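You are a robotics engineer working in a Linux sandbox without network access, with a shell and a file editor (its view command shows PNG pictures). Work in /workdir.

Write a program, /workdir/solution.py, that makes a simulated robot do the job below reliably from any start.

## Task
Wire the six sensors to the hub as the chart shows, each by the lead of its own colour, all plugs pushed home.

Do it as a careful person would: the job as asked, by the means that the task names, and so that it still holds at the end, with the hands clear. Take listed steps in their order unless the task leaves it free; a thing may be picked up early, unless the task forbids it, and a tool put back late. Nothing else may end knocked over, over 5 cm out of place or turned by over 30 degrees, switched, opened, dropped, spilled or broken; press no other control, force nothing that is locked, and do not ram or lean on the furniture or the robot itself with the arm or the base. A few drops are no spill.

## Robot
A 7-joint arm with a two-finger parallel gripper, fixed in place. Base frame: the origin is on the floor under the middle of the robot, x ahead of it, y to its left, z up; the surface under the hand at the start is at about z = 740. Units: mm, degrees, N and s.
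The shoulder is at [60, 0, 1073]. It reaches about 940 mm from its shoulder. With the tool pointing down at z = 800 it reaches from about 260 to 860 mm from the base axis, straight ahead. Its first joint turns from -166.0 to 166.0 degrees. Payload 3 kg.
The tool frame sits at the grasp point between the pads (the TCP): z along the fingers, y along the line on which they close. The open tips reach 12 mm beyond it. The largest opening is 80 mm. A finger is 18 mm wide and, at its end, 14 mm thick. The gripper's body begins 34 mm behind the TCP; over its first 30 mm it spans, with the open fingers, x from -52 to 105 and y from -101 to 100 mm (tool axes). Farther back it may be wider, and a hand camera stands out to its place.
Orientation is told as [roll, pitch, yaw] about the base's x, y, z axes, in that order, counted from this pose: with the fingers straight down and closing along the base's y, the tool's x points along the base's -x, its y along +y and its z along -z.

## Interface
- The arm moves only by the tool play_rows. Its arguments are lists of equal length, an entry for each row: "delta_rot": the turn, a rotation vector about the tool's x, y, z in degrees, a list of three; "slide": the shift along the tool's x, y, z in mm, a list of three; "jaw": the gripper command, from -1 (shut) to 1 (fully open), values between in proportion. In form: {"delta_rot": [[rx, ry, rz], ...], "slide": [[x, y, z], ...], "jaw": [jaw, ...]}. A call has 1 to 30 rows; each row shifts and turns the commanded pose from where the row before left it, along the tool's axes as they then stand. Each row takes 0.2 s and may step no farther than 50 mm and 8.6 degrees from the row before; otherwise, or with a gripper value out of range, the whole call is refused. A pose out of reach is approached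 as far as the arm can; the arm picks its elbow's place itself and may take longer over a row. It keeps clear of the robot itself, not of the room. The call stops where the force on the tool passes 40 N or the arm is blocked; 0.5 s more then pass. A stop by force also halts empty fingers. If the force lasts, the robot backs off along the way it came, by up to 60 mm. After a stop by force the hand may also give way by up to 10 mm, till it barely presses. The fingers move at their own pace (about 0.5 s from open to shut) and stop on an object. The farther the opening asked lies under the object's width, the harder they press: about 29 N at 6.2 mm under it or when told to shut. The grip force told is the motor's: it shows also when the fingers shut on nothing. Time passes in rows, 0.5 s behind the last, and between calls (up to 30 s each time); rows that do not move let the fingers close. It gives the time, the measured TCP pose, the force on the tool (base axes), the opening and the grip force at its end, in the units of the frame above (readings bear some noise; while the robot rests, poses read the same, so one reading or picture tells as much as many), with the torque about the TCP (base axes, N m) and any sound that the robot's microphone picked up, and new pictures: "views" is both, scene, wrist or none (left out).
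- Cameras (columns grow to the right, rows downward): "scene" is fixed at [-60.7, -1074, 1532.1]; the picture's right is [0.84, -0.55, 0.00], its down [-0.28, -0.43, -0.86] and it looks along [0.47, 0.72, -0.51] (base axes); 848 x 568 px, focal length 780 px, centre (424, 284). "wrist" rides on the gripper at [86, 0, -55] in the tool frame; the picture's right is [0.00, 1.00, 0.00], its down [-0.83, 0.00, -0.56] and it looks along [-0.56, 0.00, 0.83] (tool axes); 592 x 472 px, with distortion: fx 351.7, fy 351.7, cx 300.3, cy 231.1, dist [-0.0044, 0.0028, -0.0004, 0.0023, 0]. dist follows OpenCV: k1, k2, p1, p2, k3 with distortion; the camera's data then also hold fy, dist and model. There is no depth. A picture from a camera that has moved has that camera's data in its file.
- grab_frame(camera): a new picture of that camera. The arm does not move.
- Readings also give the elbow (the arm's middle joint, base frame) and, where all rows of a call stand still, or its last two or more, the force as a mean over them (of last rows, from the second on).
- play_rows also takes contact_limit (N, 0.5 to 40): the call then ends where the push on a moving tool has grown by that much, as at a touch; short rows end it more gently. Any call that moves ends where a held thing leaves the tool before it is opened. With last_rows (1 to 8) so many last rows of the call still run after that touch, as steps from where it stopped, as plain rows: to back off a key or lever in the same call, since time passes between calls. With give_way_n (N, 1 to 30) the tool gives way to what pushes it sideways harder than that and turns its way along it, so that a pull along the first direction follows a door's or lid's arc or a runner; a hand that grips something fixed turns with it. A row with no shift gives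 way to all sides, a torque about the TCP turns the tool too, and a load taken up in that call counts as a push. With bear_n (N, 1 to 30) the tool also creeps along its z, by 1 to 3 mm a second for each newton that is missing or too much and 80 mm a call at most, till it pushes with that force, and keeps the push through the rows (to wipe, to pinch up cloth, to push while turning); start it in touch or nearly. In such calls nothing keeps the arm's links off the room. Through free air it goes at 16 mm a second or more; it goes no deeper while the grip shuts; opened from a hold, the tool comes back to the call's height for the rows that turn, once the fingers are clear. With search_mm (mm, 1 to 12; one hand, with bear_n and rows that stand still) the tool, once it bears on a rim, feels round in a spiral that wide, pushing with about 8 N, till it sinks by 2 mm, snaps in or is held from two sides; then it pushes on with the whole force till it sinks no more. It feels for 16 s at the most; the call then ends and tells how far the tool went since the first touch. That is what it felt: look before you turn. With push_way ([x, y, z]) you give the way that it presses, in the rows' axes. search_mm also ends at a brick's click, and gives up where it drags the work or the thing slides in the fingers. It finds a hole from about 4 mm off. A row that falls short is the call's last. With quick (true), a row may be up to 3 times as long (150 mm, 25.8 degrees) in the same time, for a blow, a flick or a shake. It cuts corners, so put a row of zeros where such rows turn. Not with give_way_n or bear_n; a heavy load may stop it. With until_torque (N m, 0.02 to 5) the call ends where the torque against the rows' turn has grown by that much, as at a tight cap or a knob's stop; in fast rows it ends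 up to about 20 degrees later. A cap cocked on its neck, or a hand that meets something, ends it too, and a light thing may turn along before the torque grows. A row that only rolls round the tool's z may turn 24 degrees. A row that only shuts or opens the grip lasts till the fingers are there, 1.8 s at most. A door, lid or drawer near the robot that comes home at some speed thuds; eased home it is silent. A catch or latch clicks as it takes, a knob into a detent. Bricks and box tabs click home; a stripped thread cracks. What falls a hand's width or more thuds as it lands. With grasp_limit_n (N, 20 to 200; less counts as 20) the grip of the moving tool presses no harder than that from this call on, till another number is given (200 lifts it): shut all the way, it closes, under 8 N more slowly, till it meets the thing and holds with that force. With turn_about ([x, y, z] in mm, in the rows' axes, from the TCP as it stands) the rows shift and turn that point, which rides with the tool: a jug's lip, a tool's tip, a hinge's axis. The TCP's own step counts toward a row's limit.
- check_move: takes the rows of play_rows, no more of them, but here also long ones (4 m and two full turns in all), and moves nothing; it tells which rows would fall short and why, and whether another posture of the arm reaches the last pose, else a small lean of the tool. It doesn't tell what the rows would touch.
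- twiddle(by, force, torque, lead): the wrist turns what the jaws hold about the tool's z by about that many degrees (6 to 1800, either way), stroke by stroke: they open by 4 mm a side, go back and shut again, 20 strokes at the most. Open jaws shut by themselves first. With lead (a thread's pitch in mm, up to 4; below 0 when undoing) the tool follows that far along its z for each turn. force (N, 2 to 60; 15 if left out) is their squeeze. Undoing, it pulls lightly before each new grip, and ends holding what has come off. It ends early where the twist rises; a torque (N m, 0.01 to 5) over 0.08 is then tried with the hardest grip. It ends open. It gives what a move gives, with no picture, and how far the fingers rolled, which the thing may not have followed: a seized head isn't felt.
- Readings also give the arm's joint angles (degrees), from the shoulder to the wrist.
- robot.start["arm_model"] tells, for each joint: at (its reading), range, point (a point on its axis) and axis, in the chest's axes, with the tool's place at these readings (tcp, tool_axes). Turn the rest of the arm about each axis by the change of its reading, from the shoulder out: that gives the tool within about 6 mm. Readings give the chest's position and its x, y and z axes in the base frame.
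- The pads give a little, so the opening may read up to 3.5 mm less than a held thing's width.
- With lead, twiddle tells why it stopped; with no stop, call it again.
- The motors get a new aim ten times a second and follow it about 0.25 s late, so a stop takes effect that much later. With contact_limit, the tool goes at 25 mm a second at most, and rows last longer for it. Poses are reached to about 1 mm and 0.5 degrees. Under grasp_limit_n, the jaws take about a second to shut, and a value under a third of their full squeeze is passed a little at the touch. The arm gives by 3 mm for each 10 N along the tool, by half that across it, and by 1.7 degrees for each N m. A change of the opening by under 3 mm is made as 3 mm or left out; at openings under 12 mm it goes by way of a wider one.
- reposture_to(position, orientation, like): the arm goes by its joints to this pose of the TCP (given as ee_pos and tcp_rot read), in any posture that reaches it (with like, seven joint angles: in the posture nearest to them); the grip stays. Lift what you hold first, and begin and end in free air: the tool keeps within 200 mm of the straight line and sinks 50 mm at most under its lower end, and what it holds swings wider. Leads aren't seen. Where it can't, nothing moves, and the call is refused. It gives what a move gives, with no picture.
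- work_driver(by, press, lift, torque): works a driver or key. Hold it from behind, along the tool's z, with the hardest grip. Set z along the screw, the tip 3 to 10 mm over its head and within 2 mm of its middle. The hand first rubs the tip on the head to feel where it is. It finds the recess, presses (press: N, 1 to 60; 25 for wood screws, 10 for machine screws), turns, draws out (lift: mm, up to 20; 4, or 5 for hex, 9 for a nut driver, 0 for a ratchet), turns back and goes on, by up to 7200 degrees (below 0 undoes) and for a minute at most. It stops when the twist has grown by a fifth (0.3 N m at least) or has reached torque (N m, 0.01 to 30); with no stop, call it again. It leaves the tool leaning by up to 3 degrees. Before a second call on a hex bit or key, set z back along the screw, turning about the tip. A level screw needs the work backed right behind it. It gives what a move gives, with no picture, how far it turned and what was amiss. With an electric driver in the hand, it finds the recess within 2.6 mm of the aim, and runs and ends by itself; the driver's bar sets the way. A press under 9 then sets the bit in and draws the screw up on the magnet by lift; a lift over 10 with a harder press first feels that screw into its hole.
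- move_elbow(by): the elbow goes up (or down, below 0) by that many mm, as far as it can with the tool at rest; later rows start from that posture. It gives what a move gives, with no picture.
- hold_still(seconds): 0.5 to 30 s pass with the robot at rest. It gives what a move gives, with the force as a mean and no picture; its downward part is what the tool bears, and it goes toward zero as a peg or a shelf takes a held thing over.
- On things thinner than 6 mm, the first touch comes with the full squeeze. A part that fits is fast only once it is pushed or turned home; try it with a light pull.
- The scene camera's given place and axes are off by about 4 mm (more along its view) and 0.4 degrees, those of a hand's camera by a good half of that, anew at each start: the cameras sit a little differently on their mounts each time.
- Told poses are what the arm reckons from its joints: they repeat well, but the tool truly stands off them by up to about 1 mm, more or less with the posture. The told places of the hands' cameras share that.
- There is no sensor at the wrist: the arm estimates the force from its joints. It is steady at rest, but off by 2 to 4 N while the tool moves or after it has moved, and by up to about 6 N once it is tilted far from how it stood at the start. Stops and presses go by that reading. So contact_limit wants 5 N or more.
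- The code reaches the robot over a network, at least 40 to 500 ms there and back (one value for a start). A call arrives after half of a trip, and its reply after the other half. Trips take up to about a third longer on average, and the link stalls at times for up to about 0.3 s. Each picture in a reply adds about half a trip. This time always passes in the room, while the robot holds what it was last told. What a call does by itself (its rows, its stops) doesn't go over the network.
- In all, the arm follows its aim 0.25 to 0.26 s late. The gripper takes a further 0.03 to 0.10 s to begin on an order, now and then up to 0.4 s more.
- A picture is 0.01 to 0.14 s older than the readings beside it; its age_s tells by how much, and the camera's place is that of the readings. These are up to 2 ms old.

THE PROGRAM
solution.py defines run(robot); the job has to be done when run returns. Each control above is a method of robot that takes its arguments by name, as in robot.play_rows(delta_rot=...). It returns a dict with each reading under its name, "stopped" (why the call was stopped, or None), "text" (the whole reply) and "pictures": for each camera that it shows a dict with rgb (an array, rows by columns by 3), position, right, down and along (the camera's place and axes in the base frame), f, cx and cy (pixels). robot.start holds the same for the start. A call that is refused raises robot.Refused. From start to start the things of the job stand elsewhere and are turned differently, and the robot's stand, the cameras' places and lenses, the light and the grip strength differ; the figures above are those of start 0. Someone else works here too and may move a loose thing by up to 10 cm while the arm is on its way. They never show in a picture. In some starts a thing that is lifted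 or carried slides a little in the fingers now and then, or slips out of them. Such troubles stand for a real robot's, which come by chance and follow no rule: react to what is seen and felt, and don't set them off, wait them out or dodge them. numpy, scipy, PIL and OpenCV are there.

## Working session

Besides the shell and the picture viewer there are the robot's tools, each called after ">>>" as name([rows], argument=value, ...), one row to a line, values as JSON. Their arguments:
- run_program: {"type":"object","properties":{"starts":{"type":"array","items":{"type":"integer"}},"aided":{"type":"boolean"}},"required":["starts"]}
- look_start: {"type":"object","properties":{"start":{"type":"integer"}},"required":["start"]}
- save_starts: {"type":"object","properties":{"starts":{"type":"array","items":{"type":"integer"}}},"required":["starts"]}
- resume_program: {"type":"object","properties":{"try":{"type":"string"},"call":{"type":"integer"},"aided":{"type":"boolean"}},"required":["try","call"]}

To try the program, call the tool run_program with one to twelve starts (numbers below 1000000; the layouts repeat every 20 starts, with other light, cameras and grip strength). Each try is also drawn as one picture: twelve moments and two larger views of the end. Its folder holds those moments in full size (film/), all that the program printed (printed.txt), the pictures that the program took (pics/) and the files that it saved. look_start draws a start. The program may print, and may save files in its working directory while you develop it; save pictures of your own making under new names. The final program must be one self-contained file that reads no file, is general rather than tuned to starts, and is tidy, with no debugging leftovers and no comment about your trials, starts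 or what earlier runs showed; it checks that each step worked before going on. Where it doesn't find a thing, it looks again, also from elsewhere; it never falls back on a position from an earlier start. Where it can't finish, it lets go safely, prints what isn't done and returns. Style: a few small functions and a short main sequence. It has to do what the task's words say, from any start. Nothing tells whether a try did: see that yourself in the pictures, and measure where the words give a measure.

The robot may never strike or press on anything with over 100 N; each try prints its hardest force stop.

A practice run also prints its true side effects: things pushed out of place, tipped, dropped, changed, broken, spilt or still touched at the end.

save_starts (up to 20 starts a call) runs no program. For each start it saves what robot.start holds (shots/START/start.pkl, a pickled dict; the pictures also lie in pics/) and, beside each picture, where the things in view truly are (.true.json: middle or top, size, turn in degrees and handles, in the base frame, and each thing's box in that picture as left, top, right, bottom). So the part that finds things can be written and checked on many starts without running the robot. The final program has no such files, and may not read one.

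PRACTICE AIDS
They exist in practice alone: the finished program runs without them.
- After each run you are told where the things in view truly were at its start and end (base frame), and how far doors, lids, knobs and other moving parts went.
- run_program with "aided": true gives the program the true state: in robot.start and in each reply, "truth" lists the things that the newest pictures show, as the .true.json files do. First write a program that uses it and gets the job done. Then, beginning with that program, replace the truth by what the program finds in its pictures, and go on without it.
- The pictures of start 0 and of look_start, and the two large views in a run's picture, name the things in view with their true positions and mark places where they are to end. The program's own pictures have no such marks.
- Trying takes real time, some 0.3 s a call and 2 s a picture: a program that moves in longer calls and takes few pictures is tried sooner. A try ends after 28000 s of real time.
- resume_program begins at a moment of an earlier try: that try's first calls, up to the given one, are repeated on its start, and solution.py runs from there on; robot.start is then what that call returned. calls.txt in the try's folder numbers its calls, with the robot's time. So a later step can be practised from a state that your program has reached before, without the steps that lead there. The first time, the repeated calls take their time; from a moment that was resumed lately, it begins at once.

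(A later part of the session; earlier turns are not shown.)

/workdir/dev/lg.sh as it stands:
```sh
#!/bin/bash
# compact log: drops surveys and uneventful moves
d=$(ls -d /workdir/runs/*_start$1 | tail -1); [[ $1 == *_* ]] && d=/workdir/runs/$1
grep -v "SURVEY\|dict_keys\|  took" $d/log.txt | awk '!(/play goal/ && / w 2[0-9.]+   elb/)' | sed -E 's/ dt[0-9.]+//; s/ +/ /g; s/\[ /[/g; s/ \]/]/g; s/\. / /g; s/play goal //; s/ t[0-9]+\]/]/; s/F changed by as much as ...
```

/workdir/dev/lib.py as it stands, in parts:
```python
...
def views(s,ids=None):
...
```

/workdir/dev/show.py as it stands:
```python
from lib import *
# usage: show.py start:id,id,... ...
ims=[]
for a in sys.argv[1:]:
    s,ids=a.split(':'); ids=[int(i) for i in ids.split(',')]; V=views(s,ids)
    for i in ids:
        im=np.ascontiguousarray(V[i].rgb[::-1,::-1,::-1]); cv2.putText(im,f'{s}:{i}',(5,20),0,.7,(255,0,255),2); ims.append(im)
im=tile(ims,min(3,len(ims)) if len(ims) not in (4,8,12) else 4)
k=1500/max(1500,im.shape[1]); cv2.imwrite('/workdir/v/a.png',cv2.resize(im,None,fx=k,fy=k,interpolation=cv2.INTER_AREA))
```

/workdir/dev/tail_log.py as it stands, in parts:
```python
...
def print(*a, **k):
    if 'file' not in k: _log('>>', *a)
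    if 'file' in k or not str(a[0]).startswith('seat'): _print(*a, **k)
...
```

```bash
cd /workdir && python3 - <<'E'
import json,glob,numpy as np
np.set_printoptions(precision=0,suppress=True)
import sys; sys.path.insert(0,'dev')
from lib import *
V=views('013_start16'); seen={}
for v in V.values():
    if v.id<10: continue
    for t in v.truth or []:
        if 'plug' not in t['name'] and 'lead' not in t['name']: seen[t['name']]=(t,v)
for n,(t,v) in seen.items():
    print(n,{k:((np.array(x)-v.origin)@v.frame).round().tolist() if k in('centre','corners','top') else x for k,x in t.items() if k!='name'})
E
for s in 12 16 19 9 4; do echo == $s; dev/lg.sh $s 175 | grep -B3 UNTWIST | grep -v passed | head -8; done; python3 dev/show.py 16:3,4,5,6,7,8
```

```text
== 12
[232] >> the yellow plug sits askew in the fingers.
[239] [15.3 198.2 121.6 -1.5 -0.4 -1.3] off [-0.3 -2.5 0 -0 0.5 -0.] F [-0.1 -6.9 -1.5] w 78.7 elb 1220 
[241] UNTWIST [46.8, -27.1, 1.2, 150.7, 0.6, 56.4, 2.6]
== 16
[70] >> the red plug was not caught squarely.
[71] [16 315 120 0 0 0.] off [-6.2 -4 -0.9 -2.1 -0.9 -0.8] F [-24.3 -8 5.4] w 80.1 elb 1254 
[75] UNTWIST [54.4, -16.7, 0.4, 141.6, 0.2, 55.2, 9.4]
--
[284] >> the green plug sits askew in the fingers.
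[285] [16 315 120 0 0 0.] off [-6.7 -8.3 -1.5 -2.1 -1.2 -0.8] F [-21.9 -14.4 3.8] w 80.1 elb 1156 
[289] UNTWIST [52.3, -16.8, 1.7, 141.7, 0.8, 55.1, 8.5]
== 19
[256] grip cost3.6 [-153.6 -175.2 23.2 -72.3 -2.8 0.] 28 True [4.9 -15.2 18.]
[262] >> the orange plug was not caught squarely.
[271] UNTWIST [53.8, -26.0, 1.5, 150.0, 0.8, 55.8, 9.5]
== 9
[60] >> the white plug sits askew in the fingers.
[67] [16.3 199 121.9 -0.6 -0.7 -0.8] off [-0.5 -3 0.1 -0.3 0 0.] F [-2.5 -7.3 0.1] w 78.4 elb 1278 
[69] UNTWIST [60.8, -23.6, 1.7, 148.0, 0.9, 55.6, 16.9]
--
[192] >> the orange plug sits askew in the fingers.
[199] [16.5 198.8 121.9 -0.3 -0.3 -0.9] off [-0.4 -3.1 0.1 -0.2 -0 -0.1] F [-1.8 -7.4 -0.1] w 78.8 elb 1269 
[201] UNTWIST [60.7, -23.7, 1.8, 148.1, 1.1, 55.5, 16.8]
--
== 4
[228] >> the white plug sits askew in the fingers.
[235] [16 198.9 121.7 -0.4 -0.1 -1.5] off [-0.2 -2.6 -0.4 -0.3 -0.2 0.2] F [-1.5 -7.6 0.2] w 78.1 elb 1219 
[237] UNTWIST [46.4, -26.8, 1.8, 150.5, 0.7, 56.3, 2.4]
--
[310] >> no loose plug is in sight.
[316] UNTWIST [61.3, -23.1, 1.9, 147.5, 1.0, 55.7, 17.6]
--
[342] >> no loose plug is in sight.
```

View /workdir/v/a.png

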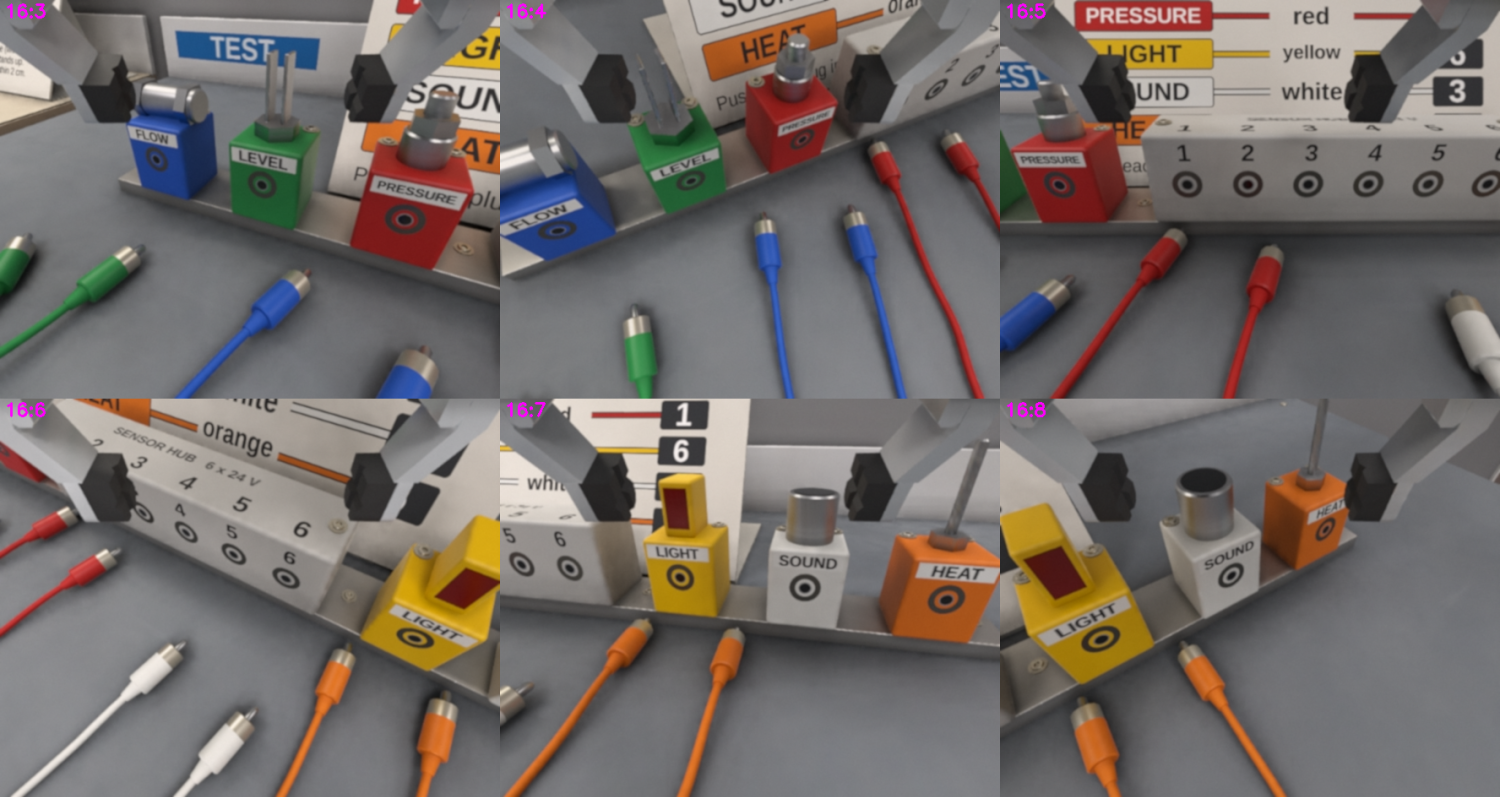

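```bash
cd /workdir && wc -l src/* && cat src/a_base.py
```

```text
  330 src/a_base.py
   89 src/b_rig.py
   69 src/c_chart.py
  257 src/d_plugs.py
  174 src/e_plan.py
  255 src/f_act.py
 1174 total
"""Wire six sensors to a hub as the chart behind them shows.

Once the rig is found, everything is reckoned in its frame: the origin is on the bench under
the middle of the hub's face, x points into the sockets, y to the left and z up.
A pose is [x, y, z, heading, lean, roll]; a lean above zero tips the hand back from the rig.
"""
from collections import Counter
from functools import cached_property, lru_cache
from itertools import combinations, product
from typing import NamedTuple

import cv2
import numpy as np
from scipy.ndimage import map_coordinates
from scipy.optimize import least_squares, linear_sum_assignment
from scipy.spatial import cKDTree
from scipy.spatial.transform import Rotation

# The rig and the leads (mm). Lengths along a plug count from its middle toward its pin.
SENSOR_Y = {"blue": 335, "green": 255, "red": 175, "yellow": -175, "white": -255, "orange": -335}
PORT_Y = {1: 95, 2: 57, 3: 19, 4: -19, 5: -57, 6: -95}
COLOURS = ("blue", "green", "red", "yellow", "orange", "white")
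BENCH_Z, SOCKET_Z = 740.0, 42.0
PLUG_TAIL, BARREL_REAR, BARREL_FRONT, PLUG_SEAT, PLUG_TIP = -26.0, -15.6, 5.5, 16.0, 26.0
PLUG_RADIUS, CABLE_RADIUS, CABLE_LENGTH = 7.4, 2.4, 400.0

# What a plug looks like: (mm along it, mm to its side, mm toward the eye, weight for its colour being there).
PROBES = np.array([(length, side * aside, near, weight) for side in (-1, 1) for lengths, aside, near, weight in (
    ((-13, -8, -3, 3), 5.7, 0, 1.3), ((-13, 3), 3, 5, 0.8), ((-13, 3), 3, -5, 0.8), ((-19, -23, -28, -32), 0.5, 0, 0.8),
    ((-13, -5, 3), 9.5, 0, -1), ((-25,), 7, -4, -1), ((13, 21), 3, 4, -1.2)) for length in lengths])

# The chart: the width of a number's box in row spacings, and each digit as one pen stroke (x, y, x, y, ...).
BOX_WIDTH = 1.34
DIGIT_STROKES = {
    1: (1, 4, 7, 0, 7, 20, 1, 20, 12, 20),
    2: (1, 4, 3, 1, 6, 0, 10, 1, 11, 5, 10, 9, 3, 15, 1, 20, 12, 20),
    3: (1, 3, 4, 0, 8, 0, 11, 3, 10, 8, 5, 10, 10, 11, 12, 15, 10, 19, 6, 20, 2, 19, 0, 16),
    4: (10, 20, 10, 0, 8, 0, 0, 13, 0, 15, 13, 15),
    5: (11, 0, 2, 0, 1, 10, 6, 7, 10, 9, 12, 13, 10, 18, 6, 20, 2, 19, 1, 17),
    6: (11, 2, 7, 0, 3, 2, 1, 8, 1, 15, 3, 19, 7, 20, 11, 18, 12, 13, 10, 9, 6, 8, 1, 12)}

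# For each colour: its hues, its least saturation, and the mix of R, G and B that brings it out.
HUES = {"blue": (212, 245, 0.42), "green": (100, 170, 0.33), "red": (-16, 11, 0.42),
        "yellow": (34, 64, 0.48), "orange": (11, 34, 0.46)}
CONTRAST = {"blue": (-1, 0, 1), "green": (-1, 1, 0), "red": (1, -1, 0),
            "yellow": (0, 1, -1), "orange": (1, 0, -1)}

# The robot (mm, degrees).
SHOULDER = np.array([60.0, 0.0, 1073.0])
WRIST_BACK, WRIST_OUT, ARM_FOLDED, ARM_SPAN = 207.0, 88.0, 285.0, 706.0
CAMERA_AT = np.array([86.0, 0.0, -55.0])
TOOL_DOWN = np.diag([-1.0, 1.0, -1.0])
HAND_CORNERS = np.array([(x, side * y, z) for side in (-1, 1) for x, y, z in (
    (-9, 30, 12), (9, 30, 12), (-20, 103, -34), (20, 103, -34), (-32, 104, -95), (32, 104, -95),
    (-52, 15, -35), (-52, 15, -85), (97, 15, -47), (112, 15, -68))], float)
CARRY_Z, RELEASE_OPENING, FINGERS_NEAREST = 78.0, 23.0, -8.0


class Setback(Exception):
    """A step did not work out."""


# ---------------------------------------------------------------- geometry and motion

def direction(heading, pitch=0.0):
    heading, pitch = np.broadcast_arrays(np.radians(heading), np.radians(pitch))
    return np.stack([np.cos(heading) * np.cos(pitch), np.sin(heading) * np.cos(pitch), np.sin(pitch)], -1)


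def heading_of(vector):
    return float(np.degrees(np.arctan2(vector[1], vector[0])))


def turn(axis, degrees):
    return Rotation.from_euler(axis, degrees, degrees=True).as_matrix()


def wrap(degrees):
    return (degrees + 180) % 360 - 180


def grid(*ranges):
    return np.stack(np.meshgrid(*ranges, indexing="ij"), -1).reshape(-1, len(ranges)).astype(float)


def axes_of(pose):
    return turn("ZXY", [pose[3], pose[5], -pose[4]]) @ TOOL_DOWN


def pose_of(position, axes):
    heading, roll, pitch = Rotation.from_matrix(axes @ TOOL_DOWN).as_euler("ZXY", degrees=True)
    return np.r_[position, heading, -pitch, roll]


def shifted(pose, by):
    return pose + np.r_[by, 0, 0, 0]


def withdrawn(pose, height):
    """The pose drawn back along the fingers until it is at this height."""
    along = axes_of(pose)[:, 2]
    return shifted(pose, along * (height - pose[2]) / along[2])


def hits_rig(pose):
    x, _, z = (pose[:3] + HAND_CORNERS @ axes_of(pose).T).T
    return bool(np.any(x > np.interp(z, [78, 80, 92, 96], [-3, 6, 6, 19])))


class Hand:
    """Moves the tool in the work frame and keeps track of its commanded pose."""

    def __init__(self, robot):
        self.robot, self.reply = robot, robot.start
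        self.origin, self.frame, self.mount = np.array([0.0, 0.0, BENCH_Z]), np.eye(3), np.zeros(6)
        self.opening, self.sounds = 80.0, ""
        self.pose = np.zeros(6)
        self.pose = self.measured()

    @property
    def width(self):
        return self.reply["grip_width"]

    @property
    def force(self):
        return self.reply["contact_force"] @ self.frame

    @property
    def holds_barrel(self):
        return 11.5 < self.width < 14.9

    @property
    def clicked(self):
        return self.sounds.rfind("snap") > self.sounds.rfind("pop")

    def measured(self):
        pose = pose_of((self.reply["ee_pos"] - self.origin) @ self.frame,
                       self.frame.T @ turn("xyz", self.reply["tcp_rot"]) @ TOOL_DOWN)
        pose[3] = self.pose[3] + wrap(pose[3] - self.pose[3])
        return pose

    def move_frame(self, origin, heading):
        """Puts the work frame at this place and heading of the present one."""
        self.origin, self.frame = self.origin + self.frame @ origin, self.frame @ turn("z", heading)
        self.pose = np.r_[(self.pose[:3] - origin) @ turn("z", heading), self.pose[3] - heading, self.pose[4:]]

    def from_shoulder(self, pose):
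        return pose[:3] - (SHOULDER - self.origin) @ self.frame

    def stretch(self, pose):
        """How far the wrist is from the shoulder at this pose."""
        along = axes_of(pose)[:, 2]
        wrist = self.from_shoulder(pose) - WRIST_BACK * along
        return np.hypot(np.linalg.norm(np.cross(wrist, along)) - WRIST_OUT, wrist @ along)

    def reaches(self, pose):
        return ARM_FOLDED <= self.stretch(pose) <= ARM_SPAN

    def within_reach(self, pose):
        way = self.from_shoulder(pose) * [1, 1, 0] * (-1 if self.stretch(pose) > ARM_SPAN else 1)
        poses = (shifted(pose, by * way / np.linalg.norm(way)) for by in range(0, 600, 3))
        return next(filter(self.reaches, poses), pose)

    def call(self, control, **arguments):
        try:
            self.reply = control(**arguments)
        except self.robot.Refused as refusal:
            raise Setback(f"a move was refused ({refusal})") from refusal
        self.sounds += str(self.reply.get("heard") or "")

    def move(self, *goals, step=40.0, opening=None, rest=0, views=None, may_stop=False, **options):
        """Goes through the goals at `step` mm a row (one figure, or one for each goal)."""
        self.opening = self.opening if opening is None else opening
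        path = [self.pose]
        for goal, size in zip(goals, np.broadcast_to(step, len(goals))):
            change = goal - path[-1]
            rows = max(np.linalg.norm(change[:3]) / size, np.abs(change[3:]).sum() / 8)
            path += list(np.linspace(path[-1], goal, int(np.ceil(rows - 1e-3)) + 1)[1:])
        path += [path[-1]] * rest
        for first in range(0, len(path) - 1, 30):
            if views and first + 31 >= len(path):
                options["views"] = views
            if not self._play(path[first:first + 31], options):
                if may_stop:
                    return False
                raise Setback(f"the arm {self.reply['stopped'] or 'fell short'}")
        return True

    def _play(self, path, options):
        axes = [axes_of(pose) for pose in path]
        turns = [Rotation.from_matrix(a.T @ b).as_rotvec(degrees=True).tolist() for a, b in zip(axes, axes[1:])]
        slides = [((q - p)[:3] @ a).tolist() for a, p, q in zip(axes, path, path[1:])]
        jaw = [float(self.opening / 40 - 1)] * len(turns)
        self.call(self.robot.play_rows, delta_rot=turns, slide=slides, jaw=jaw, **options)
        error, force = self.measured() - path[-1], np.linalg.norm(self.force)
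        lost = self.reply["stopped"] or np.abs(error).max() > 3 + 0.4 * force
        self.pose = path[-1] + error * (1 if lost else 0.3 if force < 6 else 0)
        return not (self.reply["stopped"] or lost and "out of reach" in self.reply["text"])

    def untwist(self):
        """Takes the arm's plain posture, high over the bench and well back from the rig."""
        pose = self.within_reach(np.array([-250, self.pose[1], 300, 0, 0, 0]))
        self.move(np.r_[self.pose[:2], pose[2], self.pose[3:]], may_stop=True)
        self.move(pose, may_stop=True)
        position = self.origin + self.frame @ pose[:3]
        angles = Rotation.from_matrix(self.frame).as_euler("xyz", degrees=True)
        bearing = heading_of(position - SHOULDER)
        self.call(self.robot.reposture_to, position=position.tolist(), orientation=angles.tolist(),
                  like=[bearing, 0, 0, 125, 0, 55, bearing - angles[2]])
        self.pose = self.measured()

    def set_opening(self, opening):
        if not self.move(opening=opening, rest=2, may_stop=True):
            self.move(shifted(self.pose, [0, 0, 0.7]), rest=3, may_stop=True)

    def look(self, *goals, **options):
        if not self.move(*goals, rest=2, views="wrist", **options):
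            self.move(rest=2, views="wrist")
        return View(self.reply["pictures"]["wrist"], self, self.mount)

    def settle_at(self, goal, step):
        """Goes to the goal and trims away what the arm falls short by."""
        for _ in range(3):
            self.move(goal, step=step, rest=1)
            self.pose[:3] = self.measured()[:3]
            if np.linalg.norm((goal - self.pose)[:3]) < 1.5:
                return

    def look_at(self, spot, back, height, heading=0.0, lean=0.0):
        """A picture from `back` mm before a spot on the bench and `height` mm above it."""
        pose = np.r_[[spot[0], spot[1], height] - back * direction(heading), heading, lean, 0]
        pose = self.within_reach(shifted(pose, -axes_of(pose) @ CAMERA_AT))
        view = self.look(pose, opening=80.0, may_stop=True)
        if np.abs(self.pose - pose).max() > 40 or abs(self.reply["joint angles"][4]) > 110:
            self.untwist()
            view = self.look(pose, may_stop=True)
        return view


# ---------------------------------------------------------------- pictures

def disc(size):
    return cv2.getStructuringElement(cv2.MORPH_ELLIPSE, (int(size) | 1,) * 2)


def sample(image, pixels):
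    return map_coordinates(image, [pixels[..., 1], pixels[..., 0]], order=1, mode="nearest")


class View:
    """A picture with its camera's place in the work frame."""

    def __init__(self, picture, hand, mount=np.zeros(6)):
        self.rgb = np.ascontiguousarray(picture["rgb"])
        self.focus = np.array([picture["f"], picture.get("fy", picture["f"])])
        self.middle = np.array([picture["cx"], picture["cy"]])
        self.distortion = picture.get("dist", np.zeros(5))
        self.told_eye = (picture["position"] - hand.origin) @ hand.frame
        self.told_axes = hand.frame.T @ np.array([picture["right"], picture["down"], picture["along"]]).T
        self.opening = hand.width
        self.remount(mount)

    def remount(self, mount):
        self.eye = self.told_eye + self.told_axes @ mount[:3]
        self.axes = self.told_axes @ Rotation.from_rotvec(mount[3:], degrees=True).as_matrix()

    def project(self, points):
        local = (points - self.eye) @ self.axes
        x, y = np.moveaxis(np.clip(local[..., :2] / np.maximum(local[..., 2:], 1), -2, 2), -1, 0)
        k1, k2, p1, p2, k3 = self.distortion
        r = x * x + y * y
        radial = 1 + r * (k1 + r * (k2 + r * k3)) + 2 * (p1 * y + p2 * x)
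        return np.stack([x * radial + p2 * r, y * radial + p1 * r], -1) * self.focus + self.middle

    def place(self, pixels, height):
        """Roughly where these pixels' rays meet the level of this height."""
        ray = (pixels - self.middle) / self.focus @ self.axes[:, :2].T + self.axes[:, 2]
        return self.eye + ray * (height - self.eye[2]) / np.minimum(ray[..., 2:], -1e-3)

    def scale(self, points):
        """Pixels for each mm at these points."""
        return self.focus[0] / np.maximum((points - self.eye) @ self.axes[:, 2], 1)

    def shows(self, pixels):
        """Whether pixels of a wrist picture are inside it and clear of the fingers."""
        x, y = np.moveaxis((pixels - self.middle) / self.focus, -1, 0)
        inside = np.all((pixels > 1) & (pixels < np.array(self.rgb.shape[1::-1]) - 2), -1)
        return inside & ((y < 0.24) | (np.abs(x) < (self.opening - 12) / 220))

    @cached_property
    def smooth(self):
        return cv2.GaussianBlur(self.rgb.astype(np.float32), (0, 0), 0.7)

    @cached_property
    def masks(self):
        hue, saturation, value = cv2.split(cv2.cvtColor(self.smooth, cv2.COLOR_RGB2HSV))
        masks = {colour: ((hue - low) % 360 < high - low) & (saturation > least) & (value > 40)
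                 for colour, (low, high, least) in HUES.items()}
        ground = cv2.resize(cv2.medianBlur(self.rgb.min(2)[::4, ::4].copy(), 31), value.shape[::-1])
        masks["white"] = (self.smooth.min(2) > np.minimum(1.33 * ground, 240)) & (saturation < 0.2)
        for colour in HUES:
            contrast = self.contrast(colour) * masks[colour]
            masks[colour] = contrast > 0.42 * cv2.dilate(contrast, disc(7))
        return {colour: mask.astype(np.uint8) for colour, mask in masks.items()}

    @cached_property
    def signs(self):
        """For each colour: 1 where it shows, -1 where no lead does, and 0 where it may be hidden."""
        signs = {}
        for colour, y in SENSOR_Y.items():
            covered = cv2.dilate(np.max([self.masks[other] for other in COLOURS if other != colour], 0), disc(3))
            signs[colour] = np.where(self.masks[colour], 1, np.float32(covered) - 1)
            self.blank(signs[colour], grid([0, 50], [y - 27, y + 27], [8, 70]))
        return signs

    def blank(self, image, corners):
        cv2.fillConvexPoly(image, cv2.convexHull(np.int32(self.project(corners).round())), 0)

    def evidence(self, colour, points):
        pixels = self.project(points)
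        return sample(self.signs[colour], pixels) * self.shows(pixels)

    def contrast(self, colour, samples=None):
        """An image that is bright in this colour. White needs sample pixels, to tell it from warmer metal."""
        if colour in CONTRAST:
            return np.maximum(self.smooth @ np.float32(CONTRAST[colour]), 0)
        warmth = self.smooth[..., 0] - self.smooth[..., 2]
        return np.maximum(self.smooth.min(2) - 3 * np.maximum(warmth - np.median(sample(warmth, samples)), 0), 0)
```

```bash
cd /workdir && cat src/f_act.py
```

```text
# ---------------------------------------------------------------- handling

def take(hand, plug, grip):
    """Takes hold, lifts, and tells where the plug should then be."""
    hover, landing, above = grip.way_in
    view = hand.look(withdrawn(hover, hover[2] + 25), hover, opening=grip.opening)
    if gainsaid(view, plug):
        raise Setback(f"the {plug.colour} plug has moved")
    goals = [withdrawn(landing, landing[2] + 4), landing, above, withdrawn(grip.pose, grip.pose[2] + 1.5), grip.pose]
    hand.move(*goals, step=[5, 2.2, 4, 3, 0.6], contact_limit=9, may_stop=True)
    if np.linalg.norm((hand.measured() - grip.pose)[:3]) > 4.5:
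        raise Setback(f"the fingers met something beside the {plug.colour} plug")
    hand.set_opening(0.0)
    if not (hand.holds_barrel if grip.for_plugging else hand.width > 1.5):
        hand.set_opening(grip.opening)
        raise Setback(f"the {plug.colour} plug was not caught squarely")
    start = hand.measured()
    hand.move(above, landing, hover, step=[5, 8, 15])
    return plug.squared(start).carried(start, hand.measured())


def lay_down(hand, plug, scene):
    """Lays the held plug at a free spot, drawing it back a little so that it lies straight; short of it if the lead snags."""
    spot, now = free_spot(hand, plug, scene), hand.measured()
    heading = np.clip(now[3] - wrap(plug.heading), -110, 110)
    position = spot.middle + turn("z", heading - now[3]) @ (now[:3] - plug.middle)
    pose = np.r_[position[:2], fingertip_drop(now[4]) + 5, heading, min(now[4], 24), 0]
    while hits_rig(shifted(pose, [20, 0, 0])):
        pose[0] -= 5
    ahead, pose = hand.within_reach(shifted(pose, [15, 0, 2])), hand.within_reach(pose)
    lifted = withdrawn(hand.pose, max(CARRY_Z, now[2]))
    if not hand.move(lifted, withdrawn(ahead, CARRY_Z), step=5, contact_limit=6, may_stop=True):
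        ahead = pose = withdrawn(0.7 * hand.pose + 0.3 * lifted, pose[2])
        while hits_rig(pose):
            pose[0] -= 5
    hand.move(ahead, pose, step=5, contact_limit=8, may_stop=True)
    let_go(hand)


def let_go(hand):
    hand.set_opening(max(hand.opening, RELEASE_OPENING))
    hand.move(withdrawn(hand.pose, max(CARRY_Z + 25, hand.pose[2])), step=15, may_stop=True)


def aim(hand, plug, pose, y):
    """The pose that seats a plug held at `pose`, rolled about the plug as far as the arm's reach demands."""
    x, aside, z = plug.axis @ axes_of(pose)
    level = axes_of([0, 0, 0, -np.degrees(np.arcsin(aside)), np.degrees(np.arctan2(z, -x)), 0])
    seat = (plug.at(PLUG_SEAT) - pose[:3]) @ axes_of(pose)
    outward = np.sign(hand.from_shoulder(np.array([0, y, 0]))[1])
    for roll in range(0, 33, 2):
        axes = turn("x", outward * roll) @ level
        home = pose_of([0, y, SOCKET_Z] - axes @ seat, axes)
        if hand.reaches(shifted(home, [7, 0, 0])):
            break
    return home


def plug_in_fingers(hand, view, expected):
    """Where the held plug sits now, by the two ends of its barrel; it may have slid or swung between the pads."""
    if not hand.holds_barrel:
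        raise Setback(f"the {expected.colour} plug has slipped")
    lefts, ups = np.arange(-2.4, 2.5, 0.3), np.arange(-12, 16, 0.2)
    rear, front = (scores.reshape(len(lefts), -1) for scores in barrel_ends(view, expected, grid([0], lefts, ups)))
    left, rear_up, front_up = np.meshgrid(lefts, ups, ups, indexing="ij")
    pitch = np.degrees((front_up - rear_up) / (BARREL_FRONT - BARREL_REAR))
    scores = rear[:, :, None] + front[:, None, :] - np.abs(rear_up + front_up) / 60 - np.abs(pitch) / 150
    best = np.unravel_index(scores.argmax(), scores.shape)
    if scores[best] < 0.6:
        return expected
    up = np.interp(0, [BARREL_REAR, BARREL_FRONT], [rear_up[best], front_up[best]])
    return expected.nudged(np.array([0, left[best], up, 0, pitch[best]]))._replace(quality=scores[best] / 2)


def start_in_hole(hand, home, in_doubt):
    """Eases the pin into its hole, feeling round for that if it meets the rim. Tells where home then is."""
    hand.settle_at(shifted(home, [-16, 0, 0]), step=6)
    unloaded = hand.force[0]
    hand.move(shifted(home, [-5.5, 0, 0]), step=2, rest=2, may_stop=True)
    if unloaded - hand.force[0] < (4.5 if in_doubt else 6.5):
        return home
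    hand.move(shifted(home, [-10.5, 0, 0]), step=2, may_stop=True)
    hand.move(rest=3, bear_n=16, search_mm=6, push_way=axes_of(home)[0].tolist(), may_stop=True)
    return np.r_[home[0], hand.measured()[1:3], home[3:]]


def press(hand, home, force):
    """Pushes the held plug past the pose at which it should be home, till it clicks or bears this force."""
    x = home[0] + 2 + force / 3.5
    for _ in range(3):
        pushed = hand.move(np.r_[hand.pose[0], home[1:]], np.r_[min(x, FINGERS_NEAREST), home[1:]],
                           step=1.8, rest=1, contact_limit=34, may_stop=True)
        if not pushed or hand.clicked or -hand.force[0] > force - 3:
            break
        x += 1 + (force + hand.force[0]) / 3.5
    hand.move(np.r_[hand.measured()[0] - 0.3, hand.pose[1:]], step=4, may_stop=True)


def plug_in(hand, plug, y):
    """Carries the held plug to its socket and pushes it in till it clicks."""
    held_at = hand.measured()
    ready = shifted(aim(hand, plug, held_at, y), [-30, 0, 0])
    hand.move(withdrawn(hand.pose, CARRY_Z + 5), shifted(ready, [-10, 0, CARRY_Z + 5 - ready[2]]), step=25)
    for attempt in range(3):
        view = hand.look(ready, step=12)
        plug = plug_in_fingers(hand, view, plug.carried(held_at, hand.measured()))
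        held_at = hand.measured()
        home = aim(hand, plug, held_at, y)
        if not 9 < home[4] < 36 or home[0] > -17 or abs(home[2] - SOCKET_Z) > 12:
            raise Setback(f"the {plug.colour} plug sits askew in the fingers")
        home = start_in_hole(hand, home, attempt > 0)
        press(hand, home, 24 if attempt else 19)
        if hand.clicked:
            return
        ready = shifted(home, [-30, 0, 0])
        hand.move(shifted(home, [-16, 0, 0]), step=3, may_stop=True)
    raise Setback(f"the {plug.colour} plug did not click home")


def recover(hand, colour, scene):
    """After a setback: lays down whatever is still held and lifts the hand clear."""
    if hand.opening == 0 and hand.width > 1.5:
        now = hand.measured()
        try:
            return lay_down(hand, Plug(colour, now[:3] + 8 * direction(now[3]), now[3]), scene)
        except Setback as setback:
            print(f"While laying down the {colour} plug: {setback}.")
    let_go(hand)


# ---------------------------------------------------------------- the job

class Scene(NamedTuple):
    """The loose plugs, each with the socket that it is for; the seated plugs; and points of each colour's lead."""
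    jobs: list
    seated: list
    leads: dict


def survey(hand, wiring, seated, variant):
    """Looks the bench over from three places, which differ with the variant."""
    back, height, aside = ((290, 330, 0), (230, 300, 70), (370, 340, -70), (160, 210, 0), (190, 190, 140),
                           (130, 230, -140))[variant % 6]
    stands = np.array([-280, 0, 280]) * (1 if hand.pose[1] < 0 else -1) + aside
    views = [hand.look_at((0, y), back, height) for y in stands]
    scene = Scene([], list(seated.values()), {})
    for plug in scene.seated:
        blank_out(views, plug)
    for colour in COLOURS:
        points = np.vstack([view.place(np.argwhere(view.masks[colour])[::7, ::-1], 5) for view in views])
        scene.leads[colour] = points[points[:, 0] < -10]
        sockets = [y for y in wiring if wiring[y] == colour and y not in seated]
        plugs = loose_plugs(views, colour)[:len(sockets)] if sockets else []
        rows, columns = linear_sum_assignment(np.subtract.outer([plug.at(-150)[1] for plug in plugs], sockets) ** 2)
        scene.jobs.extend((plugs[row], sockets[column]) for row, column in zip(rows, columns))
    if not scene.jobs:
        raise Setback("no loose plug is in sight")
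    return scene


def handle_one(hand, scene, seated, tries):
    """Plugs in one loose plug or, where it cannot be gripped for that, lays it somewhere better."""
    rounds = min(tries[y]["begun"] // 4 for _, y in scene.jobs)
    guess, y = next_job(hand, [job for job in scene.jobs if tries[job[1]]["begun"] // 4 == rounds], scene.seated)
    tries[y]["begun"] += 1
    try:
        site = inspect(hand, guess, scene.seated, tries[y]["failed"])
        grip = best_grip(hand, site, tries[y])
        plug = take(hand, site.plug, grip)
        tries[y]["failed"] = 0
        if grip.for_plugging:
            plug_in(hand, plug, y)
            seated[y] = seated_plug(plug.colour, y)
            let_go(hand)
        else:
            lay_down(hand, plug, scene)
            tries[y]["shifted"] += 1
    except Setback:
        tries[y]["failed"] += 1
        recover(hand, guess.colour, scene)
        raise


def seated_plugs(hand, wiring, variant):
    """Looks closely at every socket and gives the plugs that are in them."""
    back, aside = ((90, 0), (70, 20), (110, -20))[variant % 3]
    places, seated = sorted(wiring, reverse=bool(hand.pose[1] > 0)), {}
    for pair in zip(places[::2], places[1::2]):
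        view = hand.look_at((0, np.mean(pair) + aside), back, 175)
        for y in pair:
            fits = [fit_plug([view], seated_plug(wiring[y], y, proud), [8, 1.5, 0.3, 3, 1]) for proud in (0, 6)]
            plug = max(fits, key=lambda fit: fit.quality)
            if plug.quality > 0.6:
                seated[y] = plug
    return seated


def push_home(hand, plug, y):
    """Takes a plug that stands out of its socket and pushes it in again."""
    home = aim(hand, plug, grip_pose(plug.at(-4), 0, 19), y)
    pose = shifted(home, [plug.middle[0] + PLUG_SEAT, 0, 0])
    hand.move(withdrawn(pose, CARRY_Z + 40), withdrawn(pose, CARRY_Z), opening=RELEASE_OPENING + 2)
    if hand.move(pose, step=4, contact_limit=8, may_stop=True):
        hand.set_opening(0.0)
        press(hand, home, 19)
    let_go(hand)


def push_proud_plugs(hand, seated, tries):
    """Pushes in the plugs that stand out from the rest, and tells whether there were any."""
    level = np.median([-PLUG_SEAT] * 3 + [plug.middle[0] for plug in seated.values()])
    proud = [y for y, plug in seated.items() if level - plug.middle[0] > 1 + 0.4 * tries[y]["pushed"]]
    for y in proud:
        tries[y]["pushed"] += 1
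        push_home(hand, seated_plug(seated[y].colour, y, level - seated[y].middle[0]), y)
    return bool(proud)


def wire_up(hand, wiring, seated):
    """Goes on till every plug is seen to be home. Keeps `seated` up to date."""
    tries, setbacks = {y: Counter() for y in wiring}, 0
    for _ in range(80):
        try:
            if setbacks or "pop" in hand.sounds or len(seated) == len(wiring):
                found = seated_plugs(hand, wiring, setbacks)
                seated.clear()
                seated.update(found)
                if not push_proud_plugs(hand, seated, tries) and len(seated) == len(wiring):
                    return
            hand.sounds = ""
            if len(seated) < len(wiring):
                handle_one(hand, survey(hand, wiring, seated, setbacks), seated, tries)
            setbacks = 0
        except Setback as setback:
            setbacks += 1
            if setbacks > 18:
                raise
            print(f"Trying again: {setback}.")
    raise Setback("the plugs could not all be got home")


def run(robot):
    hand, wiring, seated = Hand(robot), {}, {}
    try:
        find_rig(hand)
        for colour, port in read_chart(hand).items():
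            wiring[SENSOR_Y[colour]] = wiring[PORT_Y[port]] = colour
        wire_up(hand, wiring, seated)
        print("All six sensors are wired.")
    except Setback as setback:
        print(f"The wiring is not finished: {setback}.")
        for y in sorted(wiring.keys() - seated.keys()):
            print(f"The {wiring[y]} lead is not plugged into {'the hub' if y in PORT_Y.values() else 'its sensor'}.")
    let_go(hand)
    hand.move(hand.within_reach(withdrawn(hand.pose, 250)), may_stop=True)
```

```bash
cd /workdir && cat src/e_plan.py
```

```text
# ---------------------------------------------------------------- choosing a grip

class Grip(NamedTuple):
    """The fingers come down at `landing`, slide over to the pose and shut there."""
    cost: float
    pose: np.ndarray
    opening: float
    for_plugging: bool
    landing: np.ndarray = np.zeros(3)

    @property
    def way_in(self):
        above = withdrawn(self.pose, self.pose[2] + self.landing[2])
        landing = shifted(above, self.landing * [1, 1, 0])
        return [withdrawn(landing, max(CARRY_Z, landing[2] + 25)), landing, above]


def fingertip_drop(lean):
    """How far the fingers' lowest corner lies under the grasp point."""
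    return 12 * np.cos(np.radians(lean)) + 9 * abs(np.sin(np.radians(lean)))


def grip_pose(point, heading, lean, depth=4.0):
    """The pose that has a point `depth` mm past the pads' middle, or as near to that as the bench allows."""
    pose = np.r_[point, heading, lean, 0]
    return withdrawn(pose, max(point[2] + depth * np.cos(np.radians(lean)), fingertip_drop(lean) + 1))


def possible_grips(site):
    """Grips on the barrel for plugging in, and dearer ones anywhere that serve to lay the plug elsewhere."""
    plug = site.plug
    for length, skew, lean, opening, aside, depth in product(
            (-4, -7, -1), (0, 10, -10, 20, -20), (19, 24), (28, 22), (0, 3, -3), (4, 7.5)):
        if (opening > 25 or not aside) and (depth < 5 or plug.middle[2] > 9):
            point = plug.at(length) + aside * direction(plug.heading + 90)
            cost = abs(length + 4) / 4 + (skew / 10) ** 2 + (lean - 19) / 4 + (28 - opening + abs(aside) + depth - 4) / 8
            yield Grip(cost, grip_pose(point, plug.heading + skew, lean + plug.pitch, depth),
                       opening + 0.33 * abs(skew), True)
    holds = [(plug.at(length), plug.heading, 25, abs(length + 4) / 10) for length in (-4, -17, 9)]
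    for index in range(3, len(site.cable) - 1, 2):
        holds.append((site.cable[index], heading_of(site.cable[index - 1] - site.cable[index + 1]), 16, 1 + index / 4))
    for (point, heading, opening, cost), skew, flip, lean in product(holds, (0, 25, -25, 45, -45), (0, 180), (6, -8, 20)):
        yield Grip(12 + cost + abs(skew) / 12 + flip / 90 + abs(lean) / 14,
                   grip_pose(point, wrap(heading + skew + flip), lean), opening + 0.4 * abs(skew), False)


def in_tool(pose, points):
    x, y, z = ((points - pose[:3]) @ axes_of(pose)).T
    return x, np.abs(y), z


def at_fingers(pose, opening, points, radius):
    """Which of these round things lie under or between the fingers."""
    x, y, z = in_tool(pose, points)
    return (np.abs(x) < 9 + radius) & (z < 9 + radius) & (y < opening / 2 + 14 + radius + 0.4 * np.clip(-z - 5, 0, 30))


def under_fingers(pose, opening, points, radius):
    x, y, z = in_tool(pose, points)
    return (np.abs(x) < 11) & (z < 11 + radius) & (np.abs(y - opening / 2 - 7) < 7 + radius)


def under_hand(pose, points, radius):
    """Which of these round things the gripper's body or its camera would press on."""
    x, y, z = in_tool(pose, points)
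    body = (np.abs(x) < 20 + radius) & (y < 102 + radius) & (z < radius - 34)
    return body | ((np.abs(x - 93) < 18 + radius) & (y < 14 + radius) & (z < radius - 47))


def hindrance(hand, site, grip):
    """What stands in the way of a grip, as a cost. Cables may be nudged aside, but hardly where they leave a socket."""
    hover, landing, above = grip.way_in
    if abs(grip.pose[3]) > 125 or any(hits_rig(pose) or not hand.reaches(pose) for pose in (grip.pose, landing, hover)):
        return np.inf
    if (grip.pose[:3] + HAND_CORNERS @ axes_of(grip.pose).T)[HAND_CORNERS[:, 2] < 0, 2].min() < 10:
        return np.inf
    sweep = [*np.linspace(landing, above, 3), grip.pose]
    if any(under_hand(pose, site.other_plugs, PLUG_RADIUS + 1).any() for pose in sweep):
        return np.inf
    on_plug = [at_fingers(pose, grip.opening, site.other_plugs, PLUG_RADIUS).any() for pose in sweep]
    met = [at_fingers(pose, grip.opening, site.other_cables, 1.3) for pose in sweep]
    caught = np.sum(met[0] | (met[3] & ~met[2]))
    own = (site.cable, 3), (site.plug.at(np.arange(-14, 20, 4)), PLUG_RADIUS)
    on_own = [any(under_fingers(pose, grip.opening, *part).any() for part in own) for pose in sweep]
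    stiffness = np.where((site.other_cables[:, 0] > -72) & (site.other_cables[:, 2] > 28), 200, 1)
    pushed = np.any(met, 0) @ stiffness + np.sum(under_hand(grip.pose, site.other_cables, 0)) / 3
    return (60 * (on_plug[0] or on_plug[3]) + 20 * any(on_plug) + 30 * on_own[0] + 8 * any(on_own)
            + 4 * np.sqrt(caught) + np.sqrt(pushed) / 6)


def best_grip(hand, site, tries):
    """The cheapest grip. Earlier tries vary the choice, so that neither a failure nor a mere shift repeats for ever."""
    landings = [(ahead, 0, 1.5) for ahead in (0, 8, -8, 16, -16, 26, -26, 38, -38)]
    landings += [(*(reach * direction(way))[:2], 18) for reach in (16, 32, 48) for way in range(0, 360, 45)]
    chance = np.random.default_rng(tries["begun"])
    grips = [grip._replace(cost=grip.cost + chance.uniform(0, 1.5) * tries["failed"]
                           + 5 * (tries["failed"] if grip.for_plugging else min(tries["shifted"], 4)))
             for grip in possible_grips(site)]
    best = Grip(np.inf, None, 0, False)
    for grip in sorted(grips, key=lambda grip: grip.cost):
        if grip.cost >= best.cost or hits_rig(grip.pose) or not hand.reaches(grip.pose):
            continue
        near = site._replace(other_cables=site.other_cables[np.abs(site.other_cables - grip.pose[:3]).max(1) < 100])
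        for landing in landings:
            cost = grip.cost + np.hypot(*landing[:2]) / 10
            if cost < best.cost:
                option = grip._replace(landing=turn("z", grip.pose[3]) @ landing)
                best = min(best, option._replace(cost=cost + hindrance(hand, near, option)), key=lambda grip: grip.cost)
    if best.pose is None:
        raise Setback(f"the {site.plug.colour} plug cannot be reached")
    return best


# ---------------------------------------------------------------- choosing the order

def cable_between(one, other):
    """About where a lead's cable runs over the bench between its two plugs."""
    t = np.linspace(0, 1, 60)[:, None]
    curves = [(1 - t) ** 3 * one.at(PLUG_TAIL) + 3 * (1 - t) ** 2 * t * one.at(PLUG_TAIL - bulge)
              + 3 * (1 - t) * t ** 2 * other.at(PLUG_TAIL - bulge) + t ** 3 * other.at(PLUG_TAIL)
              for bulge in range(20, 300, 10)]
    return min(curves, key=lambda curve: abs(np.linalg.norm(np.diff(curve, axis=0), axis=1).sum() - CABLE_LENGTH))


def crowding(plug, points):
    """From 0 to 1: how near the points come, seen from above, to where the fingers take this plug."""
    ahead, aside, _ = np.abs((points - plug.at(-4)) @ turn("z", plug.heading)).T
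    gap = np.hypot(np.maximum(ahead - 8, 0), np.maximum(aside - 16, 0)).min(initial=100)
    return np.exp(-(gap / 20) ** 2)


def next_job(hand, jobs, seated):
    """Of the (plug, socket) jobs, the one to begin with so that cables least often come to lie over loose plugs."""
    homes = [seated_plug(plug.colour, y) for plug, y in jobs]
    picks = [grip_pose(plug.at(-4), plug.heading, 19) for plug, _ in jobs]
    pushes = [aim(hand, plug, pick, y) for (plug, y), pick in zip(jobs, picks)]
    leads = {colour: frozenset(i for i, (plug, _) in enumerate(jobs) if plug.colour == colour) for colour in COLOURS}

    @lru_cache(None)
    def bother(job, colour, done):
        plug = jobs[job][0]
        ends = [homes[i] if i in done else jobs[i][0] for i in leads[colour] - {job}]
        ends += [end for end in seated if end.colour == colour]
        plugged = np.reshape([homes[i].at(np.arange(-14, 20, 8)) for i in done], (-1, 3))
        cost = 4 * under_hand(picks[job], plugged, 12).any() + 30 * under_hand(pushes[job], plugged, 10).any()
        if colour == plug.colour:
            return cost + sum(max(0, np.linalg.norm(end.middle - homes[job].middle) - 230) / 50 for end in ends)
        return cost + (3 * crowding(plug, cable_between(*ends)) if len(ends) == 2 else 0)

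    @lru_cache(None)
    def cheapest(done):
        return min(((sum(bother(job, colour, done & leads[colour]) for colour in COLOURS)
                     + cheapest(done | {job})[0], job) for job in range(len(jobs)) if job not in done), default=(0, None))

    return jobs[cheapest(frozenset())[1]]


def free_spot(hand, plug, scene):
    """The held plug as it should lie to be easily taken: near by, facing the rig, clear of other leads, its own slack."""
    others = np.vstack([points for colour, points in scene.leads.items() if colour != plug.colour])
    others = others[np.abs(others[:, 1] - plug.middle[1]) < 220]
    anchors = [end.at(PLUG_TAIL) for end in scene.seated if end.colour == plug.colour]
    held_back = np.linalg.norm(plug.middle - hand.pose[:3])

    def cost(spot):
        spans = [np.linalg.norm(spot.at(-held_back) - anchor) + held_back for anchor in anchors]
        out_of_reach = not all(hand.reaches(grip_pose(spot.at(length), 0, lean)) for length, lean in ((25, 12), (-45, 20)))
        return (150 * crowding(spot, others) + np.linalg.norm(spot.middle - plug.middle)
                + 6 * max(max(spans, default=0) - 0.8 * CABLE_LENGTH, 0) + 1000 * out_of_reach)

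    return min((Plug(plug.colour, np.array([x, plug.middle[1] + y, PLUG_RADIUS]), 0.0)
                for x, y in grid(np.arange(-200, -69, 10), np.arange(-150, 151, 10))), key=cost)
```

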